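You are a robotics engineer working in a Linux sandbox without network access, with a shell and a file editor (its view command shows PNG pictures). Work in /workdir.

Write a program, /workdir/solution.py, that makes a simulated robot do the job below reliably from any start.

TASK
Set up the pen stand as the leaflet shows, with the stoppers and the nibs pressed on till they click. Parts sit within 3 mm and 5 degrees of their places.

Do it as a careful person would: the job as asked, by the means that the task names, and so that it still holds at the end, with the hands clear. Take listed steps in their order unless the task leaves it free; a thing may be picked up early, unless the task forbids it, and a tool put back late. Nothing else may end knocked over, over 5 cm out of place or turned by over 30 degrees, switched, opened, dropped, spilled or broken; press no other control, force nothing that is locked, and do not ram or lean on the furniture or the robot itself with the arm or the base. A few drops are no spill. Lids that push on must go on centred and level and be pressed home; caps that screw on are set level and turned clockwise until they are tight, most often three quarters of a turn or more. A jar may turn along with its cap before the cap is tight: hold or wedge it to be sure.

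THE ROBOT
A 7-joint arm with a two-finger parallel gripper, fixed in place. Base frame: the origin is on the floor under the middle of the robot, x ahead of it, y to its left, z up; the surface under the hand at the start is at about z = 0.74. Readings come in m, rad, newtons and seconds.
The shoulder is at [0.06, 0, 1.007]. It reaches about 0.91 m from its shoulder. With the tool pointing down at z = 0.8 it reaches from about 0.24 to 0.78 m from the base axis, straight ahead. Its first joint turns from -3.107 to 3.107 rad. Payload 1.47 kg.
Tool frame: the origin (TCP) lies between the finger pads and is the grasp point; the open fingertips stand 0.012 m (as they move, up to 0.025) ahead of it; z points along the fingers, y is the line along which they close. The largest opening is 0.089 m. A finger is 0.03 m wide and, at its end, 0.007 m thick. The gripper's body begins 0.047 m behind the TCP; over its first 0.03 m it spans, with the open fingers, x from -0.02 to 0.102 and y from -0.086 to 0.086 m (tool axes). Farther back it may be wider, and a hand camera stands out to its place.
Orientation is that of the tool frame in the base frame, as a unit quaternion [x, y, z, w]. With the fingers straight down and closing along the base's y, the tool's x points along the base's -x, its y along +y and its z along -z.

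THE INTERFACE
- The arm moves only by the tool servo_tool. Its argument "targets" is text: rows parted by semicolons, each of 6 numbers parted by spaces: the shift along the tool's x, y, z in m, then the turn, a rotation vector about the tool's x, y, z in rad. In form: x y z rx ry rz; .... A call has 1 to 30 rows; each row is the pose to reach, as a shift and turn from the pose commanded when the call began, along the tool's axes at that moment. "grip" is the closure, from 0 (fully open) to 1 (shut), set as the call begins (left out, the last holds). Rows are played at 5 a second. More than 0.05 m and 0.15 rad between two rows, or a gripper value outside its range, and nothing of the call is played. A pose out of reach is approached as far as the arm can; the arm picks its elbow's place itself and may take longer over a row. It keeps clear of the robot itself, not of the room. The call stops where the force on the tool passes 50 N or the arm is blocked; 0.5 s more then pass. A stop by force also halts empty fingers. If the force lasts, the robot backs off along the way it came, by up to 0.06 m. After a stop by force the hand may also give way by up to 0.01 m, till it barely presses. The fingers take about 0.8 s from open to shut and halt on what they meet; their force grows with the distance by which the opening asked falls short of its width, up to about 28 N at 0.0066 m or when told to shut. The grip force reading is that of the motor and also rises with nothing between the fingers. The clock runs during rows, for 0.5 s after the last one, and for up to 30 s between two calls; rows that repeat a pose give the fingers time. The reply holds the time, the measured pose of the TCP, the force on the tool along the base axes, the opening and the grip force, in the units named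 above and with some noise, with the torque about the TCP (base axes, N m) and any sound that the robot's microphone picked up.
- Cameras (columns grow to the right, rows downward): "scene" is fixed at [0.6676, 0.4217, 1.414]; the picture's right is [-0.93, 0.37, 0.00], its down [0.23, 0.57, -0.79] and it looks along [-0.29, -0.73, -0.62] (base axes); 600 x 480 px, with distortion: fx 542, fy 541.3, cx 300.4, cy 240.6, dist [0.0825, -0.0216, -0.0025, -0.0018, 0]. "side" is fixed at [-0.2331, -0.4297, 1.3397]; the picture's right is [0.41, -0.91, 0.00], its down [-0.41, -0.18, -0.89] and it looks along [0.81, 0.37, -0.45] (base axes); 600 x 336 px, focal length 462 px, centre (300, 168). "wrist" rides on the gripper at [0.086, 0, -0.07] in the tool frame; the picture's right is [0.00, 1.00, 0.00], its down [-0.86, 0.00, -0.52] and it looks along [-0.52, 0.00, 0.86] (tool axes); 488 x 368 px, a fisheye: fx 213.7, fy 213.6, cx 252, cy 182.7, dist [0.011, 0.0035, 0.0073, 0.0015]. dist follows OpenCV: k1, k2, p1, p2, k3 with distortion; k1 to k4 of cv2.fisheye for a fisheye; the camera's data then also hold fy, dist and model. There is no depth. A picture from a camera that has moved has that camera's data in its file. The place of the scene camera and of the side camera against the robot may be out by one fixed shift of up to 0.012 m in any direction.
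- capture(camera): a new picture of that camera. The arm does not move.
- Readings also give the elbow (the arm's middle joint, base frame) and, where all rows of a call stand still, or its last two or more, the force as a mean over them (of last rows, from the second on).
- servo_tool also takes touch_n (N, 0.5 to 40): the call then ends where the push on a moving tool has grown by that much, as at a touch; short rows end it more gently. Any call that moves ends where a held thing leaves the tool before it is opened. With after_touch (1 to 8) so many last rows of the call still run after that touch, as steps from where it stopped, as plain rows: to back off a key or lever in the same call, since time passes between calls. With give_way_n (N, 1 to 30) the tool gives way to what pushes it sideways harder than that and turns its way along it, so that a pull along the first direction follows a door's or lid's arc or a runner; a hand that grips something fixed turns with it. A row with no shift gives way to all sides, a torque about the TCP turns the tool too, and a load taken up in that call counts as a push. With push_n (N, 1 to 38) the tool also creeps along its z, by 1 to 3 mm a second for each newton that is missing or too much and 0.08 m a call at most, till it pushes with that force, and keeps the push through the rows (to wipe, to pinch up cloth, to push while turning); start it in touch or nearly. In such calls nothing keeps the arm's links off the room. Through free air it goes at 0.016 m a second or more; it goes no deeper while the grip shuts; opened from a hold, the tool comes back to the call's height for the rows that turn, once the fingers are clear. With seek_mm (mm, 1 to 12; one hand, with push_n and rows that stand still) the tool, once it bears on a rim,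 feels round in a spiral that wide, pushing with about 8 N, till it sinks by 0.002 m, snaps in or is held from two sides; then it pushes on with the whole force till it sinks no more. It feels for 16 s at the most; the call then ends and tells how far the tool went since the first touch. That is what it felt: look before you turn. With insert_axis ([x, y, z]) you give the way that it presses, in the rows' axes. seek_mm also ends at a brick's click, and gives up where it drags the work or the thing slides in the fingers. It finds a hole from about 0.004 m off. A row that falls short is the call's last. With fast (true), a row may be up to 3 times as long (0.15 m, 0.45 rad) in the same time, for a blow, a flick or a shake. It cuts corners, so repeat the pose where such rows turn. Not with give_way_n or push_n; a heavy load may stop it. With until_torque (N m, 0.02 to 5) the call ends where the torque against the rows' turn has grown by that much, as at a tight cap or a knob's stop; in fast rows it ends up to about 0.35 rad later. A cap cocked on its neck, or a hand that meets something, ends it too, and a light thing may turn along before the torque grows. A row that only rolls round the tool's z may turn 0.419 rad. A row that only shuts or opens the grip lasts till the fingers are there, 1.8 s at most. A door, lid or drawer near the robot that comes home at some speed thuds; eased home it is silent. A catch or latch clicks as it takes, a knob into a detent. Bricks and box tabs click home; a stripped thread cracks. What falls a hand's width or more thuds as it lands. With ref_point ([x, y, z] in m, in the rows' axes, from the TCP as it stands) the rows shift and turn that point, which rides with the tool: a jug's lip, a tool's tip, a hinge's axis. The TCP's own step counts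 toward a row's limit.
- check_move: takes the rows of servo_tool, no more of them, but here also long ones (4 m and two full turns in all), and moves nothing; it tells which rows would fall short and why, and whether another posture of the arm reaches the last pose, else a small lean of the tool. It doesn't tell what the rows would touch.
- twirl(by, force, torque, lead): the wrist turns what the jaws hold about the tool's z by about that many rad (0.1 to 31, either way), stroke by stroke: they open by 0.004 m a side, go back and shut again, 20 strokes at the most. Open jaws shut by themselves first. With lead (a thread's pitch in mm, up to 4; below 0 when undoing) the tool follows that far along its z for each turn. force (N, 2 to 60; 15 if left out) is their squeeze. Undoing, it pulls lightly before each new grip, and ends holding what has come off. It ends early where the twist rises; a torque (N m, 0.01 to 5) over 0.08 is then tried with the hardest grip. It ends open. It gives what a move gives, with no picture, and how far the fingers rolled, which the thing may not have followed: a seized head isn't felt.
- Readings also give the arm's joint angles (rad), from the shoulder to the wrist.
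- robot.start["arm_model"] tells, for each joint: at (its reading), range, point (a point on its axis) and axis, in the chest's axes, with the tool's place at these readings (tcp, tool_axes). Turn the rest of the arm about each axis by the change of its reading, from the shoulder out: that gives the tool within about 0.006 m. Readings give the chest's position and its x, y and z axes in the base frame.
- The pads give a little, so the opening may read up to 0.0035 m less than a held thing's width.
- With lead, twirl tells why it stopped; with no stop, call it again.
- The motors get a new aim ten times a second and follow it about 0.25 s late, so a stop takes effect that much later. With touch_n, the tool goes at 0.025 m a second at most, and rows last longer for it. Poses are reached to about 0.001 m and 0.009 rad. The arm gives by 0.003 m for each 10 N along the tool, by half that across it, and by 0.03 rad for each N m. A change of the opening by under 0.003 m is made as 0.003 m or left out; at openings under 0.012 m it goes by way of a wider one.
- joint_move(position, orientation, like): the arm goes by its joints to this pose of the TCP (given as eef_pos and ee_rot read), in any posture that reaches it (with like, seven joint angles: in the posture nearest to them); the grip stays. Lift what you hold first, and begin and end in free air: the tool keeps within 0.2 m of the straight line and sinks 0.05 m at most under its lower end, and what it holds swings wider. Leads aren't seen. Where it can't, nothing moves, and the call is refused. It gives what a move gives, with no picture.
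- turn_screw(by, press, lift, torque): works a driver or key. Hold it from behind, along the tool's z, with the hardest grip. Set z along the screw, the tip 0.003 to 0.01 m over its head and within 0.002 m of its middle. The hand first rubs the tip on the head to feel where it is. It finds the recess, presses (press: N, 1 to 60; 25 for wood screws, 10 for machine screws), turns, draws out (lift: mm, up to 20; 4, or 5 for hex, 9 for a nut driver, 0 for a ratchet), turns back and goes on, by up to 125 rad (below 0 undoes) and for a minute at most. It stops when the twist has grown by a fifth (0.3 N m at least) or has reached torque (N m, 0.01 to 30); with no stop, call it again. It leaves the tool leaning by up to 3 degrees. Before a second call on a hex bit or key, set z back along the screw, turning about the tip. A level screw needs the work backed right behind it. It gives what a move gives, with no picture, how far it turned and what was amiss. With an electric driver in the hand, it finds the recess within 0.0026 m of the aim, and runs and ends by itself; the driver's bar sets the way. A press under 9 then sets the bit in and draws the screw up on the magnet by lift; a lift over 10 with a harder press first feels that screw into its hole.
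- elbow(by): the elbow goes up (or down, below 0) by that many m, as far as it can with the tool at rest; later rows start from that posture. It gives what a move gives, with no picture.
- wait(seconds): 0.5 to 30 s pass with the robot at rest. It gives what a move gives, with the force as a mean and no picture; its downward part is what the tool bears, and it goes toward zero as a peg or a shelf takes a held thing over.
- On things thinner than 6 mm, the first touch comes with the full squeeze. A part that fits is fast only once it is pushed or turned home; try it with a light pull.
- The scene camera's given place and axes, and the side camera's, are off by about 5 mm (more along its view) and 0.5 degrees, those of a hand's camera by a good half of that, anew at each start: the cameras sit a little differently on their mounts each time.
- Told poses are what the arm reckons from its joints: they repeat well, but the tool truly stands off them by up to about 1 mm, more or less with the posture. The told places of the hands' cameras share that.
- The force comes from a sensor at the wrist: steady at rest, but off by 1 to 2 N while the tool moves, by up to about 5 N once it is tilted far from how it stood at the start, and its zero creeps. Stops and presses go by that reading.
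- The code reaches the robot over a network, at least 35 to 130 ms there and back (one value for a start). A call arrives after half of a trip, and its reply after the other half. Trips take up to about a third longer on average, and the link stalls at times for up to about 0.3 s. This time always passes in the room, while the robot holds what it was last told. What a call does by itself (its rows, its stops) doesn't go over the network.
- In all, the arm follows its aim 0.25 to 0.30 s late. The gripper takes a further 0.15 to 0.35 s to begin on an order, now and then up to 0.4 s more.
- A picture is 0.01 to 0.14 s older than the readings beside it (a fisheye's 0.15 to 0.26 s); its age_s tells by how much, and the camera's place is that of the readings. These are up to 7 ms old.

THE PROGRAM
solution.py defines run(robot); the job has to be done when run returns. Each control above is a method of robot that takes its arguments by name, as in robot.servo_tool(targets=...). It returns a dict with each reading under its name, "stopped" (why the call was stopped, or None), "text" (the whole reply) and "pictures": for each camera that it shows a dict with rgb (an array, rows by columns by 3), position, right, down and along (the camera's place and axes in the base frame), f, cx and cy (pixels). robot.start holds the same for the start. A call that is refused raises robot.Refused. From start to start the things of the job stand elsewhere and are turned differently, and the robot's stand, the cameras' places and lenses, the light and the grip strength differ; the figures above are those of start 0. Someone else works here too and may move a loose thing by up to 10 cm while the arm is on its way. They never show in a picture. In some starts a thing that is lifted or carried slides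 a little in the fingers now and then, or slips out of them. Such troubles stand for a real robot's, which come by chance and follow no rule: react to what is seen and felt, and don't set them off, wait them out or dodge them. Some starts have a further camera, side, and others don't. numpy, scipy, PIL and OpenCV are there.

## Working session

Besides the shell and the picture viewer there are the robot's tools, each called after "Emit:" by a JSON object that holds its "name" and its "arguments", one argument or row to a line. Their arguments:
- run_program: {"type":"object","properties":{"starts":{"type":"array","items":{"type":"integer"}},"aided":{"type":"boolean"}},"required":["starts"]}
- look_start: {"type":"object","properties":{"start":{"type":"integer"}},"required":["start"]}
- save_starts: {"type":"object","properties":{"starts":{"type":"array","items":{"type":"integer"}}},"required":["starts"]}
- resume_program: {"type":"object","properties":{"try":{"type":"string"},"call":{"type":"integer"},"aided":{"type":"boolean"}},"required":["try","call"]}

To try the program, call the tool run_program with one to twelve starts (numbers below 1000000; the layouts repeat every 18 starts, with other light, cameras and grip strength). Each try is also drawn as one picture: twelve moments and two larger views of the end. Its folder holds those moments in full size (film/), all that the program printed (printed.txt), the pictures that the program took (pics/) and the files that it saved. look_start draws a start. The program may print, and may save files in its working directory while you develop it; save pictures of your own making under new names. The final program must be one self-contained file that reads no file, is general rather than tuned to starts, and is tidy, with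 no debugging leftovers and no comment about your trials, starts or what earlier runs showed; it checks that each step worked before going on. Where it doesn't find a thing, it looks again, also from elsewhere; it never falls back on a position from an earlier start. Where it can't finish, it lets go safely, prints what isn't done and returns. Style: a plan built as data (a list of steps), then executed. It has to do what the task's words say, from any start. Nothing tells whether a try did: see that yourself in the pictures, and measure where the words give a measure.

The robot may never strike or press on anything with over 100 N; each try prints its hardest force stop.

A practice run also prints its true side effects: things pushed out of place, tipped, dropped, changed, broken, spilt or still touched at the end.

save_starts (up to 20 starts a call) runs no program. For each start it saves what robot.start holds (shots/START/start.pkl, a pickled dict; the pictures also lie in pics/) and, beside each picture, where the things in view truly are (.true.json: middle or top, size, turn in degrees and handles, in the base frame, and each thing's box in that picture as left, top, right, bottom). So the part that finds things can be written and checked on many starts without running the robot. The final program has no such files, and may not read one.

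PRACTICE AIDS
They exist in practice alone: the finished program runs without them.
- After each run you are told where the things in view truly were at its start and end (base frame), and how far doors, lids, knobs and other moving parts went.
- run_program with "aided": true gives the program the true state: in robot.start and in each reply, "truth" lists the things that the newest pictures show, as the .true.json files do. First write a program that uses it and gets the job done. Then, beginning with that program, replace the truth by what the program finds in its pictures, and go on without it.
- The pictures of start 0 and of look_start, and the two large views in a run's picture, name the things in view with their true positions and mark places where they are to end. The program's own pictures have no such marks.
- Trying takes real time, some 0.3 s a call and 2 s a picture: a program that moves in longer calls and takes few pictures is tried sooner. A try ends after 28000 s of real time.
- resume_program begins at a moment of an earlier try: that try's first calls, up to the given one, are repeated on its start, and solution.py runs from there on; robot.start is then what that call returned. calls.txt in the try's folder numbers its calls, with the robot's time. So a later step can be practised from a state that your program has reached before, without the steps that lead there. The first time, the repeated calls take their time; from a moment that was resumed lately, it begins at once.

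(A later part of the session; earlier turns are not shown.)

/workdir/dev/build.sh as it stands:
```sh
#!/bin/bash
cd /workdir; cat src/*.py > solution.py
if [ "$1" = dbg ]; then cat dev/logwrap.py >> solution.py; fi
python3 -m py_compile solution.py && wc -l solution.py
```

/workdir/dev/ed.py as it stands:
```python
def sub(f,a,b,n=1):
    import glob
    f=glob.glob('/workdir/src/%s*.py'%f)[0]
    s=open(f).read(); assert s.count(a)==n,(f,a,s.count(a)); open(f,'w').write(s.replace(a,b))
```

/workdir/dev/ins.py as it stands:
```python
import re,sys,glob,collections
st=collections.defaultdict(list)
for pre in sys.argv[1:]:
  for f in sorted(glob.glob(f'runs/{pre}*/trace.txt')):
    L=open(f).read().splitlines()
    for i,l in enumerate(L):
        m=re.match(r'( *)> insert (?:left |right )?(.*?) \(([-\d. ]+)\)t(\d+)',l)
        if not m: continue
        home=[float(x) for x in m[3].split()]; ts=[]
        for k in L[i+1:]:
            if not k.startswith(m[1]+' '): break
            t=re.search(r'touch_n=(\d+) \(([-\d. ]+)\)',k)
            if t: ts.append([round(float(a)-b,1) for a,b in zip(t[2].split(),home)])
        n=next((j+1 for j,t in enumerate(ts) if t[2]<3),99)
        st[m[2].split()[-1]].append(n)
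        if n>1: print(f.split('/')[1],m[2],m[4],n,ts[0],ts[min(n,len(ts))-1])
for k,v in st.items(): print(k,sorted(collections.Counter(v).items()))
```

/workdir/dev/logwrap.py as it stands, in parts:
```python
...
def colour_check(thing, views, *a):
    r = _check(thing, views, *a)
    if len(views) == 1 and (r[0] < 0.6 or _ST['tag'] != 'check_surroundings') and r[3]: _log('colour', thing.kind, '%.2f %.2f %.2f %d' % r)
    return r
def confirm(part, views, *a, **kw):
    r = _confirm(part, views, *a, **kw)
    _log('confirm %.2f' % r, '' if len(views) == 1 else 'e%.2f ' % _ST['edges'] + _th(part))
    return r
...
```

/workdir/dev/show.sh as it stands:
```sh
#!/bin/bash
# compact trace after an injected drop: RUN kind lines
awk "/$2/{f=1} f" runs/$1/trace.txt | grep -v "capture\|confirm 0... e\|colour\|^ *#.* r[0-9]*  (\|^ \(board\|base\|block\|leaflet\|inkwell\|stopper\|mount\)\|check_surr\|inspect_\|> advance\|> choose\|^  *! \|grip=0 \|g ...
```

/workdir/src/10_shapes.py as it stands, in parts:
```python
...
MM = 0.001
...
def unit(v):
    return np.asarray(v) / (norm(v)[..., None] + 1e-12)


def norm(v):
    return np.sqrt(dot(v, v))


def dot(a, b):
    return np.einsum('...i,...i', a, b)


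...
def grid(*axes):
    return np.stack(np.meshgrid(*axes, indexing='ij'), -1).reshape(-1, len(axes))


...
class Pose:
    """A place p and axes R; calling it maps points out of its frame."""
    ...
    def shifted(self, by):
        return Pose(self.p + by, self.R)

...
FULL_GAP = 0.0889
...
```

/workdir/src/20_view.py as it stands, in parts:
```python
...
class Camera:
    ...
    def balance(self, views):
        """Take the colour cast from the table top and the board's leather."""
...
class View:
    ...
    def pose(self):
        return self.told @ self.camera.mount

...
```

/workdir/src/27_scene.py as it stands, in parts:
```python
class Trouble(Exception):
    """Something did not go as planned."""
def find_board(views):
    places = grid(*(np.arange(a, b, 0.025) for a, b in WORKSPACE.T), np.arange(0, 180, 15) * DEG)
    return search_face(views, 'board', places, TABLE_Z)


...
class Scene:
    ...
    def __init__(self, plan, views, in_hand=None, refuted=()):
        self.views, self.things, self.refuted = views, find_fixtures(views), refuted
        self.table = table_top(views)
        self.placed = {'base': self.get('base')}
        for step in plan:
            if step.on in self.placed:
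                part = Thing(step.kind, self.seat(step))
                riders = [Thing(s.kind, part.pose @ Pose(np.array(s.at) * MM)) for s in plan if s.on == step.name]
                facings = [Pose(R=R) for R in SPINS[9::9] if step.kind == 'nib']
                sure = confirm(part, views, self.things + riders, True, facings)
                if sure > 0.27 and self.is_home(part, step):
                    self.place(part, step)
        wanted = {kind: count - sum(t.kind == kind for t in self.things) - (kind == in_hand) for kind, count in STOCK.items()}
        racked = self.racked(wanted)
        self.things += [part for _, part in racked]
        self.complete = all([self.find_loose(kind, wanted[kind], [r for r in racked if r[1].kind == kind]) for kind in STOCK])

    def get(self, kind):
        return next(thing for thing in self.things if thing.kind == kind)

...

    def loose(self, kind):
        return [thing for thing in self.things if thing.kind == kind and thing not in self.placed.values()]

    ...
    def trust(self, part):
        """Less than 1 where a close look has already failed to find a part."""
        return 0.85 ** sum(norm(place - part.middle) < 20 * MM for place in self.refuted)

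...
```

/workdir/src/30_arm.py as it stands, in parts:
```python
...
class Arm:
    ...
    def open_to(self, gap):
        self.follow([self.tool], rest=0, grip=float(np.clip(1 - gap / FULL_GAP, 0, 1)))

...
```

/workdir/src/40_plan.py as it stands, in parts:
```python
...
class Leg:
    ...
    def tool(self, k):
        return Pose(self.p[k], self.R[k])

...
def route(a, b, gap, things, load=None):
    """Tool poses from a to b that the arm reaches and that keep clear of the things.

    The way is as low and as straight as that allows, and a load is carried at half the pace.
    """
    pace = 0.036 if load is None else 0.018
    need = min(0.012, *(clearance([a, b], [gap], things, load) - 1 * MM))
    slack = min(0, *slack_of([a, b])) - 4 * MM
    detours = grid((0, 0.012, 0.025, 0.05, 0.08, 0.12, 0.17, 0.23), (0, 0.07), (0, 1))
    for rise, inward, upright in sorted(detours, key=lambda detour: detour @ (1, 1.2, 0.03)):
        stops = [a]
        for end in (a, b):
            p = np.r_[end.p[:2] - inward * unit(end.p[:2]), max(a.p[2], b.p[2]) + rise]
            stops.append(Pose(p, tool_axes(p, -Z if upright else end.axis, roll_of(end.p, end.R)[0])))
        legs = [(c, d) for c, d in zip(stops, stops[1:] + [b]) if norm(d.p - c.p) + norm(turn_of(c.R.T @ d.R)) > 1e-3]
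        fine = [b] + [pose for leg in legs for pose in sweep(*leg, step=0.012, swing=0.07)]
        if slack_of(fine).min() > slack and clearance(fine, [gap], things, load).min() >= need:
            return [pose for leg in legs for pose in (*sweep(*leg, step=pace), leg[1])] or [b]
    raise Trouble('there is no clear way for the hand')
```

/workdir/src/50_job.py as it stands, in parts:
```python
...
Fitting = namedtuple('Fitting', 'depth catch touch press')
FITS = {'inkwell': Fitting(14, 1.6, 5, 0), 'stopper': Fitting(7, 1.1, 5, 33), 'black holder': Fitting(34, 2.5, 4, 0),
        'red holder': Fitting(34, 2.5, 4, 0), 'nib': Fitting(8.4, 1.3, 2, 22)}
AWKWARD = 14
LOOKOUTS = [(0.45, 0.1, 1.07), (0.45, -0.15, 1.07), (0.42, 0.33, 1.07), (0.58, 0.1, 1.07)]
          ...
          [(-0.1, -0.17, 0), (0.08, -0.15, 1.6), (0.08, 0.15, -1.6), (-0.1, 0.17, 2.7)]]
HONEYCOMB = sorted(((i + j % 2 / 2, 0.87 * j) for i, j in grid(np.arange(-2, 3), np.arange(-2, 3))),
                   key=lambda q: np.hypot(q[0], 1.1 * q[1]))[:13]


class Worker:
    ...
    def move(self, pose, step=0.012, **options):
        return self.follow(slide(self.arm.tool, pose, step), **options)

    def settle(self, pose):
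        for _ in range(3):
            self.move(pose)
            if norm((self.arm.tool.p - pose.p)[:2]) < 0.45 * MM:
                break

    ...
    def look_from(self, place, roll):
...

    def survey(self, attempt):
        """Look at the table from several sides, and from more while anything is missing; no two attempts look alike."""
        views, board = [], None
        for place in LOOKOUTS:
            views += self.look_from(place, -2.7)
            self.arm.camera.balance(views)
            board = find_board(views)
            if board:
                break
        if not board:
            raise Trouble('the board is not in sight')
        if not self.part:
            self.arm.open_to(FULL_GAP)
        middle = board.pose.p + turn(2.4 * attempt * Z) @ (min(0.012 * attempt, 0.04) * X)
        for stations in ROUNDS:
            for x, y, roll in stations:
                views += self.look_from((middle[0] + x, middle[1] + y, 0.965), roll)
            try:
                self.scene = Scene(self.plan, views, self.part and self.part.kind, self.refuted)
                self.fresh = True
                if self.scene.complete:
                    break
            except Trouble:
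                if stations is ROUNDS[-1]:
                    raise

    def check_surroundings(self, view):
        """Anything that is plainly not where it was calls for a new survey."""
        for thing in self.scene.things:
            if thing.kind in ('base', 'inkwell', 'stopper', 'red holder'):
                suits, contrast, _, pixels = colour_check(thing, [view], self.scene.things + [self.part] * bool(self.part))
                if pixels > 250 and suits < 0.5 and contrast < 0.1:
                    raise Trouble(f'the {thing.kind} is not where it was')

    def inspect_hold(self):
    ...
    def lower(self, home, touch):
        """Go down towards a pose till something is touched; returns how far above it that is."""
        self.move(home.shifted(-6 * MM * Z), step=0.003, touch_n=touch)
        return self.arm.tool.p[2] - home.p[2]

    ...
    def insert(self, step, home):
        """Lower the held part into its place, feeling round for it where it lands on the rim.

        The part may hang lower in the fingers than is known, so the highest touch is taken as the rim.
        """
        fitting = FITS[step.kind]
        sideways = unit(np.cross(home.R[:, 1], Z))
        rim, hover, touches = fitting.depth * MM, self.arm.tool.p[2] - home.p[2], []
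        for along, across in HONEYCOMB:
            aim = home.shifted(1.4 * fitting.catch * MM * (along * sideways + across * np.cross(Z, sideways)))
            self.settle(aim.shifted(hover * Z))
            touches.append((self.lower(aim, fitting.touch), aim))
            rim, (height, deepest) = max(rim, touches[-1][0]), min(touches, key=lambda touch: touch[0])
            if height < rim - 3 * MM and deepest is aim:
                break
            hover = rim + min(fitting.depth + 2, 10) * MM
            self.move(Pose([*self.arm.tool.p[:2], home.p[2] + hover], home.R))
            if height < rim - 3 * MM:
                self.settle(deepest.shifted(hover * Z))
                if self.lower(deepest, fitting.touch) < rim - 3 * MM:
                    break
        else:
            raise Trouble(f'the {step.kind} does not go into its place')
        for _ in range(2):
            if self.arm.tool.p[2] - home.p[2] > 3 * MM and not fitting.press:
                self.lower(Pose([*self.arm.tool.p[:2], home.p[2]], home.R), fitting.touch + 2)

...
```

```bash
cd /workdir && cat dev/ed.py && cat > /tmp/e.py <<'E'
import sys; sys.path.insert(0,'dev')
from ed import sub
sub('50','''HONEYCOMB = sorted(((i + j % 2 / 2, 0.87 * j) for i, j in grid(np.arange(-2, 3), np.arange(-2, 3))),
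                   key=lambda q: np.hypot(q[0], 1.1 * q[1]))[:13]
''','''MOST_TOUCHES = 26


def likeliest_offset(misses, catch):
    """How far off its reckoned place a hole most likely is, given the offsets at which it has been missed."""
    offsets = grid(*[np.linspace(-4.5, 4.5, 37) * catch] * 2, [0])
    odds = (1 + dot(offsets, offsets) / (1.7 * catch) ** 2) ** -2
    for miss in misses:
        odds *= 1 - 0.9 * np.exp(-(norm((offsets - miss)[:, :2]) / catch) ** 4)
    return offsets[gaussian_filter(odds.reshape(37, 37), 2).argmax()]
''')
sub('50',"'stopper': Fitting(7, 1.1, 5, 33), 'black holder': Fitting(34, 2.5, 4, 0),\n        'red holder': Fitting(34, 2.5, 4, 0), 'nib': Fitting(8.4, 1.3, 2, 22)}",
 "'stopper': Fitting(7, 1, 5, 33), 'black holder': Fitting(34, 2.2, 4, 0),\n        'red holder': Fitting(34, 2.2, 4, 0), 'nib': Fitting(8.4, 1.1, 2, 22)}")
sub('50','''        sideways = unit(np.cross(home.R[:, 1], Z))
        rim, hover, touches = fitting.depth * MM, self.arm.tool.p[2] - home.p[2], []
        for along, across in HONEYCOMB:
            aim = home.shifted(1.4 * fitting.catch * MM * (along * sideways + across * np.cross(Z, sideways)))
            self.settle(aim.shifted(hover * Z))
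            touches.append((self.lower(aim, fitting.touch), aim))
            rim, (height, deepest) = max(rim, touches[-1][0]), min(touches, key=lambda touch: touch[0])
            if height < rim - 3 * MM and deepest is aim:
                break
            hover = rim + min(fitting.depth + 2, 10) * MM
            self.move(Pose([*self.arm.tool.p[:2], home.p[2] + hover], home.R))
            if height < rim - 3 * MM:
                self.settle(deepest.shifted(hover * Z))
                if self.lower(deepest, fitting.touch) < rim - 3 * MM:
                    break
        else:
''','''        rim, hover, touches, offset = fitting.depth * MM, self.arm.tool.p[2] - home.p[2], [], 0 * Z
        for _ in range(MOST_TOUCHES):
            self.settle(home.shifted(offset + hover * Z))
            self.lower(home.shifted(offset), fitting.touch)
            touches.append(self.arm.tool(self.hold.pose.p) - home(self.hold.pose.p))
            if touches[-1][2] < rim - 3 * MM:
                break
            rim = max(rim, touches[-1][2])
            hover = rim + min(fitting.depth + 2, 10) * MM
            self.move(Pose([*self.arm.tool.p[:2], home.p[2] + hover], home.R))
            hits = [touch * (1, 1, 0) for touch in touches if touch[2] < rim - 3 * MM]
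            offset = hits[len(touches) % len(hits)] if hits else likeliest_offset(touches, fitting.catch * MM)
        else:
''')
sub('50','''        views, board = [], None
        for place in LOOKOUTS:
            views += self.look_from(place, -2.7)
            self.arm.camera.balance(views)
            board = find_board(views)
            if board:
                break
        if not board:
            raise Trouble('the board is not in sight')
        if not self.part:
            self.arm.open_to(FULL_GAP)
''','''        views = []
        board = self.scene.get('board') if self.part else self.look_for_board(views)
''')
sub('50','''    def survey(self, attempt):''','''    def look_for_board(self, views):
        for place in LOOKOUTS:
            views += self.look_from(place, -2.7)
            self.arm.camera.balance(views)
            board = find_board(views)
            if board:
                self.arm.open_to(FULL_GAP)
                return board
        raise Trouble('the board is not in sight')

    def survey(self, attempt):''')
sub('50','''        """Anything that is plainly not where it was calls for a new survey."""
        for thing in self.scene.things:
            if thing.kind in ('base', 'inkwell', 'stopper', 'red holder'):
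                suits, contrast, _, pixels = colour_check(thing, [view], self.scene.things + [self.part] * bool(self.part))
                if pixels > 250 and suits < 0.5 and contrast < 0.1:
                    raise Trouble(f'the {thing.kind} is not where it was')
''','''        """Anything loose that is plainly not where it was calls for a new survey."""
        for thing in self.scene.loose('inkwell', 'stopper', 'red holder') + [self.scene.get('base')]:
            suits, contrast, _, pixels = colour_check(thing, [view], self.scene.things + [self.part] * bool(self.part))
            if pixels > 250 and suits < 0.5 and contrast < 0.1 and self.scene.trust(thing) == 1:
                self.refuted.append(thing.middle)
                raise Trouble(f'the {thing.kind} is not where it was')
''')
sub('27','''    def loose(self, kind):
        return [thing for thing in self.things if thing.kind == kind and''','''    def loose(self, *kinds):
        return [thing for thing in self.things if thing.kind in kinds and''')
sub('27',"sure = confirm(part, views, self.things + riders, True, facings)\n","sure = confirm(part, views, self.things + riders, True, facings) * self.trust(part)\n")
sub('40','''    detours = grid((0, 0.012, 0.025, 0.05, 0.08, 0.12, 0.17, 0.23), (0, 0.07), (0, 1))
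    for rise, inward, upright in sorted(detours, key=lambda detour: detour @ (1, 1.2, 0.03)):
        stops = [a]
        for end in (a, b):
            p = np.r_[end.p[:2] - inward * unit(end.p[:2]), max(a.p[2], b.p[2]) + rise]
''','''    detours = grid((0, 0.012, 0.025, 0.05, 0.08, 0.12, 0.17, 0.23, -0.06, -0.12), (0, 0.07), (0, 1))
    for rise, inward, upright in sorted(detours, key=lambda detour: np.abs(detour) @ (1, 1.2, 0.03)):
        stops = [a]
        for end in (a, b):
            p = np.r_[end.p[:2] - inward * unit(end.p[:2]), max(end.p[2], max(a.p[2], b.p[2]) + rise)]
''')
E
python3 /tmp/e.py && dev/build.sh dbg
```

```text
def sub(f,a,b,n=1):
    import glob
    f=glob.glob('/workdir/src/%s*.py'%f)[0]
    s=open(f).read(); assert s.count(a)==n,(f,a,s.count(a)); open(f,'w').write(s.replace(a,b))
1910 solution.py
```

```bash
cd /workdir && sed -i "s/^DROPS = .*/DROPS = ['inkwell', 'stopper']/" dev/logwrap.py && dev/build.sh dbg
```

```text
1910 solution.py
```

Emit:
{"name": "run_program", "arguments": {
  "starts": [162,165,167,163,170,173],
  "aided": true
}}

```text
start 162: the program ran to its end; ended at 807 s after 385 calls; force stops 0; side effects: none; picture: runs/026_start162/film.png
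truly, at the start (base frame, m): slate stand base middle [0.592, -0.114, 0.779], turned 132.0 degrees; china inkwell middle [0.717, -0.08, 0.766], turned 95.0 degrees; black pen holder middle [0.453, -0.23, 0.82], turned 48.0 degrees; china inkwell middle [0.427, -0.035, 0.766], turned 60.0 degrees; red pen holder middle [0.49, -0.263, 0.82], turned 48.0 degrees; brass stopper middle [0.573, -0.245, 0.764], turned -41.0 degrees; gilt nib middle [0.379, -0.163, 0.799], turned -132.0 degrees; brass stopper middle [0.504, 0.003, 0.764], turned 4.0 degrees; gilt nib middle [0.416, -0.196, 0.799], turned -132.0 degrees; nib block middle [0.434, -0.213, 0.768], turned -132.0 degrees; clear pane middle [0.113, -0.53, 0.777], turned -135.0 degrees; clear pane middle [0.143, -0.56, 0.777], turned -135.0 degrees; clear pane middle [0.172, -0.59, 0.777], turned -135.0 degrees; backing board middle [0.202, -0.619, 0.777], turned -135.0 degrees; backing board middle [0.231, -0.648, 0.777], turned -135.0 degrees; slotted pane stand middle [0.186, -0.603, 0.748], turned -135.0 degrees
truly, at the end (base frame, m): slate stand base middle [0.592, -0.114, 0.779], turned 132.0 degrees; china inkwell middle [0.624, -0.126, 0.776], turned 88.0 degrees; black pen holder middle [0.613, -0.182, 0.838], turned 63.0 degrees; china inkwell middle [0.584, -0.081, 0.776], turned -147.0 degrees; red pen holder middle [0.527, -0.087, 0.838], turned 67.0 degrees; brass stopper middle [0.624, -0.126, 0.8], turned -29.0 degrees; gilt nib middle [0.527, -0.087, 0.913], turned 131.0 degrees; brass stopper middle [0.584, -0.081, 0.8], turned -61.0 degrees; gilt nib middle [0.613, -0.182, 0.913], turned 134.0 degrees; brown desk board middle [0.528, -0.102, 0.745], turned -132.0 degrees; nib block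 middle [0.434, -0.213, 0.768], turned -132.0 degrees
Looking again: the inkwell is no longer between the fingers
Looking again: the inkwell did not stay as it was put down
Looking again: the stopper is no longer between the fingers
The pen stand is set up.

start 165: the program ran to its end; ended at 743 s after 366 calls; force stops 0; side effects: none; picture: runs/026_start165/film.png
truly, at the start (base frame, m): slate stand base middle [0.535, 0.233, 0.779], turned 7.0 degrees; china inkwell middle [0.382, 0.253, 0.766], turned -73.0 degrees; black pen holder middle [0.55, 0.141, 0.82], turned 100.0 degrees; china inkwell middle [0.483, 0.407, 0.766], turned -45.0 degrees; red pen holder middle [0.599, 0.149, 0.82], turned 100.0 degrees; brass stopper middle [0.396, 0.186, 0.764], turned -90.0 degrees; gilt nib middle [0.452, 0.124, 0.799], turned -80.0 degrees; brass stopper middle [0.426, 0.328, 0.764], turned -28.0 degrees; gilt nib middle [0.501, 0.133, 0.799], turned -80.0 degrees; clear pane middle [0.505, -0.395, 0.777], turned -90.0 degrees; clear pane middle [0.547, -0.395, 0.777], turned -90.0 degrees; clear pane middle [0.589, -0.395, 0.777], turned -90.0 degrees; backing board middle [0.63, -0.395, 0.777], turned -90.0 degrees; slotted pane stand middle [0.608, -0.395, 0.748], turned -90.0 degrees
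truly, at the end (base frame, m): slate stand base middle [0.535, 0.233, 0.779], turned 7.0 degrees; china inkwell middle [0.506, 0.213, 0.776], turned -80.0 degrees; black pen holder middle [0.467, 0.254, 0.838], turned 111.0 degrees; china inkwell middle [0.566, 0.22, 0.776], turned -79.0 degrees; red pen holder middle [0.594, 0.27, 0.838], turned 111.0 degrees; brass stopper middle [0.566, 0.22, 0.8], turned 71.0 degrees; gilt nib middle [0.594, 0.27, 0.913], turned 7.0 degrees; brass stopper middle [0.506, 0.213, 0.8], turned -48.0 degrees; gilt nib middle [0.467, 0.254, 0.913], turned 5.0 degrees; nib block middle [0.525, 0.137, 0.768], turned -80.0 degrees; brown desk board middle [0.496, 0.279, 0.745], turned -80.0 degrees; leaflet middle [0.819, 0.191, 0.873], turned -94.0 degrees
Looking again: the inkwell is no longer between the fingers
Looking again: the stopper is no longer between the fingers
Looking again: the stopper is not where it was
Looking again: the stopper did not stay as it was put down
The pen stand is set up.

start 167: the program ran to its end; ended at 646 s after 328 calls; force stops 0; side effects: none; picture: runs/026_start167/film.png
truly, at the start (base frame, m): slate stand base middle [0.633, 0.28, 0.779], turned -62.0 degrees; china inkwell middle [0.491, 0.19, 0.766], turned 170.0 degrees; black pen holder middle [0.658, 0.051, 0.82], turned 97.0 degrees; china inkwell middle [0.497, 0.315, 0.766], turned 55.0 degrees; red pen holder middle [0.707, 0.057, 0.82], turned 97.0 degrees; brass stopper middle [0.506, 0.039, 0.764], turned 5.0 degrees; gilt nib middle [0.558, 0.04, 0.799], turned -83.0 degrees; brass stopper middle [0.557, 0.139, 0.764], turned -101.0 degrees; gilt nib middle [0.608, 0.046, 0.799], turned -83.0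 degrees; brown desk board middle [0.611, 0.192, 0.745], turned -83.0 degrees
truly, at the end (base frame, m): slate stand base middle [0.633, 0.28, 0.779], turned -62.0 degrees; china inkwell middle [0.633, 0.246, 0.776], turned -179.0 degrees; black pen holder middle [0.63, 0.351, 0.838], turned 122.0 degrees; china inkwell middle [0.605, 0.3, 0.776], turned 48.0 degrees; red pen holder middle [0.689, 0.237, 0.838], turned 113.0 degrees; brass stopper middle [0.633, 0.246, 0.8], turned -11.0 degrees; gilt nib middle [0.689, 0.237, 0.913], turned -61.0 degrees; brass stopper middle [0.605, 0.3, 0.8], turned -84.0 degrees; gilt nib middle [0.63, 0.351, 0.913], turned -62.0 degrees; nib block middle [0.633, 0.048, 0.768], turned -83.0 degrees; brown desk board middle [0.611, 0.192, 0.745], turned -83.0 degrees
Looking again: the inkwell is no longer between the fingers
Looking again: the stopper is no longer between the fingers
The pen stand is set up.

start 163: the program ran to its end; ended at 994 s after 334 calls; force stops 0; side effects: none; picture: runs/026_start163/film.png
truly, at the start (base frame, m): slate stand base middle [0.66, 0.152, 0.779], turned 90.0 degrees; china inkwell middle [0.659, 0.279, 0.766], turned -174.0 degrees; black pen holder middle [0.647, 0.031, 0.82], turned 90.0 degrees; china inkwell middle [0.736, 0.304, 0.766], turned -48.0 degrees; red pen holder middle [0.697, 0.031, 0.82], turned 90.0 degrees; brass stopper middle [0.451, 0.336, 0.752], turned 71.0 degrees; gilt nib middle [0.547, 0.031, 0.799], turned -90.0 degrees; brass stopper middle [0.513, 0.153, 0.764], turned -179.0 degrees; gilt nib middle [0.597, 0.031, 0.799], turned -90.0 degrees; brown desk board middle [0.617, 0.176, 0.745], turned -90.0 degrees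; nib block middle [0.622, 0.031, 0.768], turned -90.0 degrees
truly, at the end (base frame, m): slate stand base middle [0.66, 0.152, 0.779], turned 90.0 degrees; china inkwell middle [0.68, 0.182, 0.784], turned -172.0 degrees; black pen holder middle [0.63, 0.088, 0.838], turned 95.0 degrees; china inkwell middle [0.675, 0.123, 0.776], turned -62.0 degrees; red pen holder middle [0.629, 0.216, 0.838], turned 104.0 degrees; brass stopper middle [0.451, 0.336, 0.752], turned 71.0 degrees; gilt nib middle [0.629, 0.216, 0.913], turned 90.0 degrees; brass stopper middle [0.675, 0.123, 0.8], turned 173.0 degrees; gilt nib middle [0.63, 0.088, 0.913], turned 90.0 degrees; nib block middle [0.622, 0.031, 0.768], turned -90.0 degrees; brown desk board middle [0.617, 0.176, 0.745], turned -90.0 degrees
Looking again: the inkwell is no longer between the fingers
Looking again: no inkwell is in sight
Looking again: no inkwell can be reached
Looking again: no inkwell is in sight
Looking again: the inkwell is not where it was
Looking again: no inkwell is in sight
Not done: right inkwell, right stopper

start 170: the program ran to its end; ended at 561 s after 305 calls; force stops 0; side effects: none; picture: runs/026_start170/film.png
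truly, at the start (base frame, m): slate stand base middle [0.611, 0.213, 0.779], turned -91.0 degrees; china inkwell middle [0.59, 0.338, 0.766], turned 166.0 degrees; black pen holder middle [0.604, 0.068, 0.82], turned 89.0 degrees; china inkwell middle [0.687, 0.346, 0.766], turned -174.0 degrees; red pen holder middle [0.654, 0.067, 0.82], turned 89.0 degrees; brass stopper middle [0.416, 0.359, 0.751], turned 24.0 degrees; gilt nib middle [0.504, 0.069, 0.799], turned -91.0 degrees; brass stopper middle [0.475, 0.155, 0.764], turned -19.0 degrees; gilt nib middle [0.554, 0.069, 0.799], turned -91.0 degrees; brown desk board middle [0.576, 0.213, 0.745], turned -91.0 degrees
truly, at the end (base frame, m): slate stand base middle [0.611, 0.213, 0.779], turned -91.0 degrees; china inkwell middle [0.595, 0.242, 0.776], turned 157.0 degrees; black pen holder middle [0.641, 0.276, 0.838], turned 104.0 degrees; china inkwell middle [0.594, 0.183, 0.776], turned -168.0 degrees; red pen holder middle [0.64, 0.148, 0.838], turned 99.0 degrees; brass stopper middle [0.594, 0.183, 0.8], turned 84.0 degrees; gilt nib middle [0.64, 0.148, 0.913], turned -92.0 degrees; brass stopper middle [0.595, 0.242, 0.8], turned -43.0 degrees; gilt nib middle [0.641, 0.276, 0.913], turned -90.0 degrees; nib block middle [0.579, 0.068, 0.768], turned -91.0 degrees; brown desk board middle [0.576, 0.213, 0.745], turned -91.0 degrees
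Looking again: the inkwell is no longer between the fingers
Looking again: the stopper is no longer between the fingers
The pen stand is set up.

start 173: the program ran to its end; ended at 1396 s after 463 calls; force stops 0; side effects: ps well1 broken; picture: runs/026_start173/film.png
truly, at the start (base frame, m): slate stand base middle [0.577, 0.197, 0.779], turned 6.0 degrees; china inkwell middle [0.583, 0.379, 0.766], turned -68.0 degrees; black pen holder middle [0.548, 0.078, 0.82], turned 91.0 degrees; china inkwell middle [0.351, 0.21, 0.76], turned 102.0 degrees; red pen holder middle [0.598, 0.079, 0.82], turned 91.0 degrees; brass stopper middle [0.346, 0.373, 0.752], turned -73.0 degrees; gilt nib middle [0.448, 0.077, 0.799], turned -89.0 degrees; brass stopper middle [0.457, 0.318, 0.764], turned -115.0 degrees; gilt nib middle [0.498, 0.078, 0.799], turned -89.0 degrees; clear pane middle [0.505, -0.395, 0.777], turned -90.0 degrees; clear pane middle [0.547, -0.395, 0.777], turned -90.0 degrees; clear pane middle [0.589, -0.395, 0.777], turned -90.0 degrees; backing board middle [0.63, -0.395, 0.777], turned -90.0 degrees; slotted pane stand middle [0.608, -0.395, 0.748], turned -90.0 degrees; backing board middle [0.672, -0.395, 0.777], turned -90.0 degrees
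truly, at the end (base frame, m): slate stand base middle [0.577, 0.197, 0.779], turned 6.0 degrees; china inkwell middle [0.548, 0.177, 0.776], turned -73.0 degrees; black pen holder middle [0.51, 0.219, 0.838], turned 106.0 degrees; china inkwell middle [-8.147, 1.013, -59.997], turned -14.0 degrees; red pen holder middle [0.637, 0.234, 0.838], turned 101.0 degrees; brass stopper middle [0.346, 0.373, 0.752], turned -73.0 degrees; gilt nib middle [0.637, 0.234, 0.913], turned 5.0 degrees; brass stopper middle [0.548, 0.177, 0.8], turned -144.0 degrees; gilt nib middle [0.51, 0.219, 0.913], turned 6.0 degrees; nib block middle [0.523, 0.078, 0.768], turned -89.0 degrees; brown desk board middle [0.517, 0.223, 0.745], turned -89.0 degrees
Looking again: the inkwell is no longer between the fingers
Looking again: the inkwell is no longer between the fingers
Looking again: the arm stopped: stopped in row 6: the held thing left the tool; the commanded pose is now the measured one
While backing off: the inkwell is no longer between the fingers
Looking again: no inkwell is in sight
Looking again: no inkwell is in sight
Looking again: no inkwell is in sight
Looking again: no inkwell is in sight
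Looking again: the stopper is not where it was
Looking again: the stopper is no longer between the fingers
Not done: right inkwell, right stopper
```

```bash
cd /workdir && dev/show.sh 026_start173 "INJECTED" 75; grep -n "heard" runs/026_start173/trace.txt | cut -c1-200 | head
```

```text
   INJECTED DROP inkwell (557.5 227.7 845.4)
   #23 t74 r4 grip=0.397 (548.5 177.1 844.0) lean0 F(-0.1 0.0 -0.3) gap54.1 gf0  
   #24 t76 r1 grip=1 (548.6 177.2 844.0) lean0 F(-0.1 0.1 -0.3) gap0.0 gf18  
> survey 1
 > look_for_board 
  = board@(515.0 222.5 745.0) t0.0 h91
 H(547.6 78.4 820.5) t0.0 h-90 [err(-0.4 0.4 0.5) t0 y91]
 H(597.6 78.5 820.5) t0.0 h-90 [err(-0.4 -0.5 0.5) t0 y91]
 N(447.6 77.5 799.0) t0.0 h-89 [err(-0.4 0.5 -0.0) t0 y-89]
 N(497.9 77.9 799.0) t0.0 h-90 [err(-0.1 -0.1 0.0) t0 y-89]
 T( 1.0 pick (552.2 196.5 814.6)t180 place (548.7 177.1 800.8)t180 goal (548.7 177.1 759.9)t0 w41.6) True
 > take
  #39 t127 r1 grip=0.397 (506.5 290.6 965.1) lean0 F(-0.5 0.2 -0.6) gap54.1 gf0  
  refit 0.81 moved(-0.1 0.1 0.1) inkwell@(552.1 196.7 790.3) t0.0 h90 [err(0.1 -0.3 0.3) t0 y-84]
  confirm 0.72 
  #43 t137 r6 touch_n=4 (552.1 196.1 815.7) lean0 F(-0.5 0.0 -0.1) gap53.6 gf0  
  #44 t139 r1 grip=1 (552.4 196.9 814.8) lean0 F(-0.3 -0.2 -0.2) gap40.8 gf28  
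> survey 2
 > look_for_board 
  = board@(512.5 222.5 745.0) t0.0 h91
 H(548.0 78.1 820.5) t0.0 h-89 [err(0.0 0.1 0.5) t0 y91]
 H(598.2 78.6 820.5) t0.0 h-89 [err(0.2 -0.4 0.5) t0 y91]
 N(497.7 77.8 799.0) t0.0 h-89 [err(-0.3 -0.2 0.0) t0 y-89]
 N(448.3 77.3 799.0) t0.0 h-89 [err(0.3 0.3 0.0) t0 y-89]
 T( 1.0 pick (545.7 209.4 814.9)t180 place (548.7 177.0 800.6)t180 goal (548.8 177.0 759.7)t0 w41.6) True
 > take
  #59 t190 r1 grip=0.397 (514.5 259.1 965.3) lean0 F(-0.2 -0.2 0.0) gap54.1 gf0  
  refit 0.81 moved(0.6 0.1 0.0) inkwell@(546.4 209.5 790.5) t0.0 h90 [err(0.4 -0.5 0.5) t0 y-85]
  confirm 0.72 
  #64 t201 r7 touch_n=4 (546.9 209.0 814.7) lean0 F(-0.4 -0.1 0.2) gap54.1 gf0  
  #65 t203 r1 grip=1 (546.9 209.0 814.9) lean0 F(-0.1 0.1 0.1) gap41.7 gf27  
   refit 0.73 moved(-0.0 -0.2 0.2) inkwell@(546.4 208.9 835.7) t0.3 h90 [err(0.4 -0.1 0.7) t0 y-85]
   hold (-0.6 0.2 40.7) (0.002 0.000 -1.000) inkwell@(546.4 208.9 835.7) t0.3 h90 [err(0.4 -0.1 0.7) t0 y-85]
  hold (-0.6 0.2 40.7) (0.002 0.000 -1.000) inkwell@(546.4 208.9 835.7) t0.3 h90 [err(0.4 -0.1 0.7) t0 y-85]
 > seat_held left inkwell (549.1 177.4 800.5)t180
  > line_up left inkwell (549.1 177.4 800.5)t180
    refit 0.79 moved(-0.0 -0.1 -0.1) inkwell@(548.6 177.8 821.2) t0.2 h102 [err(0.6 -0.2 0.2) t0 y-73]
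    hold (-0.7 0.2 40.8) (0.002 0.000 -1.000) inkwell@(548.6 177.8 821.2) t0.2 h102 [err(0.6 -0.2 0.2) t0 y-73]
   #70 t210 r5 touch_n=5 (549.7 177.2 826.3) lean0 F(-0.1 -0.1 -0.3) gap41.7 gf28  
    refit 0.80 moved(-0.0 -0.0 0.2) inkwell@(549.3 176.7 802.2) t0.2 h101 [err(0.3 -0.3 0.2) t0 y-74]
    hold (-0.7 0.2 40.6) (0.002 0.000 -1.000) inkwell@(549.3 176.7 802.2) t0.2 h101 [err(0.3 -0.3 0.2) t0 y-74]
   = (549.5 177.5 800.3)t180
  > insert left inkwell (549.5 177.5 800.3)t180
   #75 t216 r12 touch_n=5 (549.3 177.4 800.9) lean0 F(0.0 -0.1 0.5) gap41.7 gf28 touch
  > release 
   #76 t217 r1 grip=0.397 (549.2 177.4 800.9) lean0 F(-0.2 -0.3 0.0) gap54.1 gf0  
   = inkwell@(548.9 177.0 776.8) t0.1 h102 [err(-0.1 -0.0 -25.2) t0 y-74]
  > check_seated left inkwell inkwell@(548.9 177.0 776.8) t0.1 h102 [err(-0.1 -0.0 -25.2) t0 y-74]
   refit 0.89 moved(-0.3 -0.0 0.0) inkwell@(548.7 177.0 776.3) t0.1 h102 [err(0.7 0.0 0.3) t0 y-73]
   confirm 0.79 
 T( 8.3 pick (334.9 210.0 777.2)t147 place (506.1 -48.2 776.6)t138 goal (495.0 -47.1 740.0)t0 w41.6) False
 > take
  #79 t221 r1 grip=0.397 (549.1 177.7 845.4) lean0 F(-0.2 -0.2 0.1) gap54.1 gf0  
  refit 0.88 moved(-0.8 0.5 0.7) inkwell@(350.8 209.8 762.2) t74.6 h-179 [err(-0.2 -0.2 2.2) t75 y102]
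  confirm 0.83 
  #83 t231 r7 touch_n=4 (334.4 210.1 778.2) lean33 F(-0.1 -1.4 2.8) gap54.1 gf0  
  #84 t233 r1 grip=1 (334.9 210.5 778.3) lean33 F(-0.3 -1.6 3.0) gap42.0 gf27  
> survey 3
 > look_for_board 
  = board@(515.0 222.5 745.0) t0.0 h90
 H(548.1 78.0 820.5) t0.0 h-89 [err(0.1 0.0 0.5) t0 y91]
 H(598.1 78.6 820.5) t0.0 h-89 [err(0.1 -0.4 0.5) t0 y91]
 N(498.0 77.5 799.0) t0.0 h-90 [err(0.0 -0.5 0.0) t0 y-89]
 N(447.8 77.1 799.1) t0.0 h-89 [err(-0.2 0.1 0.1) t0 y-89]
> survey 4
 > look_for_board 
  = board@(512.5 222.5 745.0) t0.0 h90
 H(547.8 78.3 820.5) t0.0 h-89 [err(-0.2 0.3 0.5) t0 y91]
 H(597.6 78.9 820.5) t0.1 h-89 [err(-0.4 -0.1 0.5) t0 y91]
 N(447.7 77.4 799.0) t0.0 h-89 [err(-0.3 0.4 0.0) t0 y-89]
 N(498.4 77.7 799.0) t0.0 h-90 [err(0.4 -0.3 0.0) t0 y-89]
> survey 5
 > look_for_board 
  = board@(515.0 222.5 745.0) t0.0 h91
 H(547.9 78.3 820.6) t0.0 h-90 [err(-0.1 0.3 0.6) t0 y91]
267: #86 t237 r6  (334.4 210.8 868.3) lean33 j(0.2 -0.9 0.4 1.5) F(0.0 -1.2 2.6) gap0.0 gf23  ['heard: crash']
1057:   #342 t1147 r2  (548.5 176.7 822.4) lean0 j(0.1 -0.1 0.8 0.0) F(0.6 -0.4 20.6) gap14.5 gf28  ['heard: snap']
1227:   #407 t1247 r2  (510.4 218.3 922.8) lean0 j(0.2 -0.0 1.0 -1.4) F(0.3 -1.5 12.0) gap8.0 gf28  ['heard: snap']
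1289:   #432 t1291 r2  (637.1 235.1 922.6) lean0 j(0.3 -0.2 1.2 -1.4) F(0.1 -1.4 12.7) gap8.0 gf28  ['heard: snap']
```

```bash
cd /workdir && grep -B3 -A4 INJECTED runs/026_start163/trace.txt | cut -c1-160; grep -E "^ inkwell|^> survey|! " runs/026_start163/trace.txt | cut -c1-130 | head -40
```

```text
 > seat_held left inkwell (675.9 122.1 800.0)t180 cpu93
  > line_up left inkwell (675.9 122.1 800.0)t180 cpu93
   #24 t65 r7  (666.3 209.8 857.2) lean0 j(-0.1 0.1 1.1 -0.0) F(-0.3 -0.1 -0.8) gap41.2 gf28  
   INJECTED DROP inkwell (666.3 209.8 857.2)
   #25 t66 r4 grip=0.397 (674.6 139.2 857.2) lean0 j(-0.1 0.1 1.0 -0.0) F(0.3 -0.1 -0.3) gap53.1 gf0  
   #26 t68 r1 grip=1 (674.5 138.5 856.4) lean0 j(-0.1 0.1 1.0 -0.0) F(0.2 -0.3 -0.2) gap0.0 gf23  
   !  the inkwell is no longer between the fingers
  !  the inkwell is no longer between the fingers
> survey 0 cpu0
 inkwell@(659.0 278.6 766.5) t0.0 h90 [err(0.0 -0.4 0.5) t0 y-174]
 inkwell@(736.9 302.3 766.6) t0.0 h90 [err(0.9 -1.7 0.6) t0 y-48]
   !  the inkwell is no longer between the fingers
  !  the inkwell is no longer between the fingers
 !  the inkwell is no longer between the fingers
> survey 1 cpu98
 inkwell@(736.5 303.3 766.2) t0.0 h90 [err(0.5 -0.7 0.2) t0 y-48]
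  !  no inkwell is in sight
 !  no inkwell is in sight
> survey 2 cpu296
 inkwell@(675.6 122.7 776.3) t0.1 h90 [err(0.6 -0.3 0.3) t0 y-62]
 inkwell@(828.7 24.5 760.1) t78.2 h-110 [err(153.7 -98.5 -15.9) t0 y-62]
  !  no inkwell can be reached
 !  no inkwell can be reached
> survey 3 cpu368
 inkwell@(675.5 122.8 776.4) t0.1 h90 [err(0.5 -0.2 0.4) t0 y-62]
  !  no inkwell is in sight
 !  no inkwell is in sight
> survey 4 cpu528
 inkwell@(675.3 122.7 776.4) t0.1 h90 [err(0.3 -0.3 0.4) t0 y-62]
 inkwell@(676.2 182.0 792.6) t106.1 h-1 [err(-3.8 0.0 8.6) t29 y-172]
  !  the inkwell is not where it was
 !  the inkwell is not where it was
> survey 5 cpu613
 inkwell@(675.3 122.5 776.4) t0.1 h90 [err(0.3 -0.5 0.4) t0 y-62]
  !  no inkwell is in sight
 !  no inkwell is in sight
> survey 6 cpu775
 inkwell@(675.4 122.3 776.3) t0.1 h90 [err(0.4 -0.7 0.3) t0 y-62]
> survey 6 cpu1128
 inkwell@(675.1 122.5 776.4) t0.1 h90 [err(0.1 -0.5 0.4) t0 y-62]
```

```bash
cd /workdir && grep -E "#(44|45|46|47|8[2-8]) " runs/026_start173/trace.txt | cut -c1-220; grep -E "^(44|45|46|8[4-7])\b" runs/026_start173/calls.txt | cut -c1-300; grep -h "left the tool" runs/0{17,18,19,20,21,22,24,25,26}*/trace.txt | grep '#' | cut -c1-190
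```

```text
  #44 t139 r1 grip=1 (552.4 196.9 814.8) lean0 j(-0.0 0.0 0.8 0.0) F(-0.3 -0.2 -0.2) gap40.8 gf28  
  #45 t141 r6  (552.4 197.4 860.9) lean0 j(-0.0 0.0 0.9 0.0) F(-0.7 0.0 -0.5) gap24.8 gf2 stopped in row 6: the held thing left the tool; the commanded pose is  
 #46 t142 r6  (552.2 197.2 905.9) lean0 j(-0.0 0.0 1.0 0.0) F(-0.2 -0.3 -0.3) gap0.0 gf22  
  #47 t149 r30  (454.3 103.9 1069.3) lean0 j(-0.1 -0.0 1.4 -2.6) F(-0.2 0.0 -0.4) gap0.0 gf22  
  #82 t229 r3  (333.9 210.3 803.3) lean33 j(0.4 -1.4 0.4 2.0) F(-0.2 -1.5 2.9) gap54.1 gf0  
  #83 t231 r7 touch_n=4 (334.4 210.1 778.2) lean33 j(0.4 -1.6 0.4 2.2) F(-0.1 -1.4 2.8) gap54.1 gf0  
  #84 t233 r1 grip=1 (334.9 210.5 778.3) lean33 j(0.4 -1.6 0.4 2.2) F(-0.3 -1.6 3.0) gap42.0 gf27  
  #85 t235 r6  (334.6 210.5 823.0) lean33 j(0.3 -1.2 0.3 1.8) F(-0.2 -1.2 2.5) gap31.3 gf0 stopped in row 6: the held thing left the tool; the commanded pose is  
 #86 t237 r6  (334.4 210.8 868.3) lean33 j(0.2 -0.9 0.4 1.5) F(0.0 -1.2 2.6) gap0.0 gf23  ['heard: crash']
  #87 t243 r30  (390.2 158.2 1069.6) lean17 j(-0.4 -0.5 1.2 -0.2) F(-0.1 -0.4 1.4) gap0.0 gf23  
  #88 t249 r25  (449.6 99.5 1070.6) lean0 j(-1.0 -0.5 1.5 -2.2) F(0.0 0.1 -0.1) gap0.0 gf23  
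44 138.8 s servo_tool
45 140.7 s servo_tool
46 142.5 s servo_tool
84 232.8 s servo_tool
85 234.8 s servo_tool
86 236.7 s servo_tool
87 243.4 s servo_tool
   #166 t290 r11  (608.6 451.6 871.3) lean12 j(-0.2 0.2 0.9 -0.1) F(-0.5 0.5 -0.2) gap0.0 gf22 stopped in row 5: the held thing left the tool; the commanded pose is  
   #38 t79 r14  (339.2 254.2 844.9) lean0 j(0.2 0.0 0.7 -0.2) F(0.1 -0.1 -0.2) gap21.6 gf2 stopped in row 6: the held thing left the tool; the commanded pose is  
  #146 t255 r6  (566.1 -280.3 809.1) lean29 j(-0.0 0.2 1.6 -2.8) F(-0.5 -1.3 1.3) gap0.0 gf23 stopped in row 4: the held thing left the tool; the commanded pose is  
 #282 t443 r30  (459.6 129.8 1069.8) lean0 j(-0.1 -0.0 1.4 -1.7) F(0.4 -0.3 0.2) gap0.0 gf22 stopped in row 24: the held thing left the tool; the commanded pose is ['heard: thud, thud']
  #45 t141 r6  (552.4 197.4 860.9) lean0 j(-0.0 0.0 0.9 0.0) F(-0.7 0.0 -0.5) gap24.8 gf2 stopped in row 6: the held thing left the tool; the commanded pose is  
  #85 t235 r6  (334.6 210.5 823.0) lean33 j(0.3 -1.2 0.3 1.8) F(-0.2 -1.2 2.5) gap31.3 gf0 stopped in row 6: the held thing left the tool; the commanded pose is  
```

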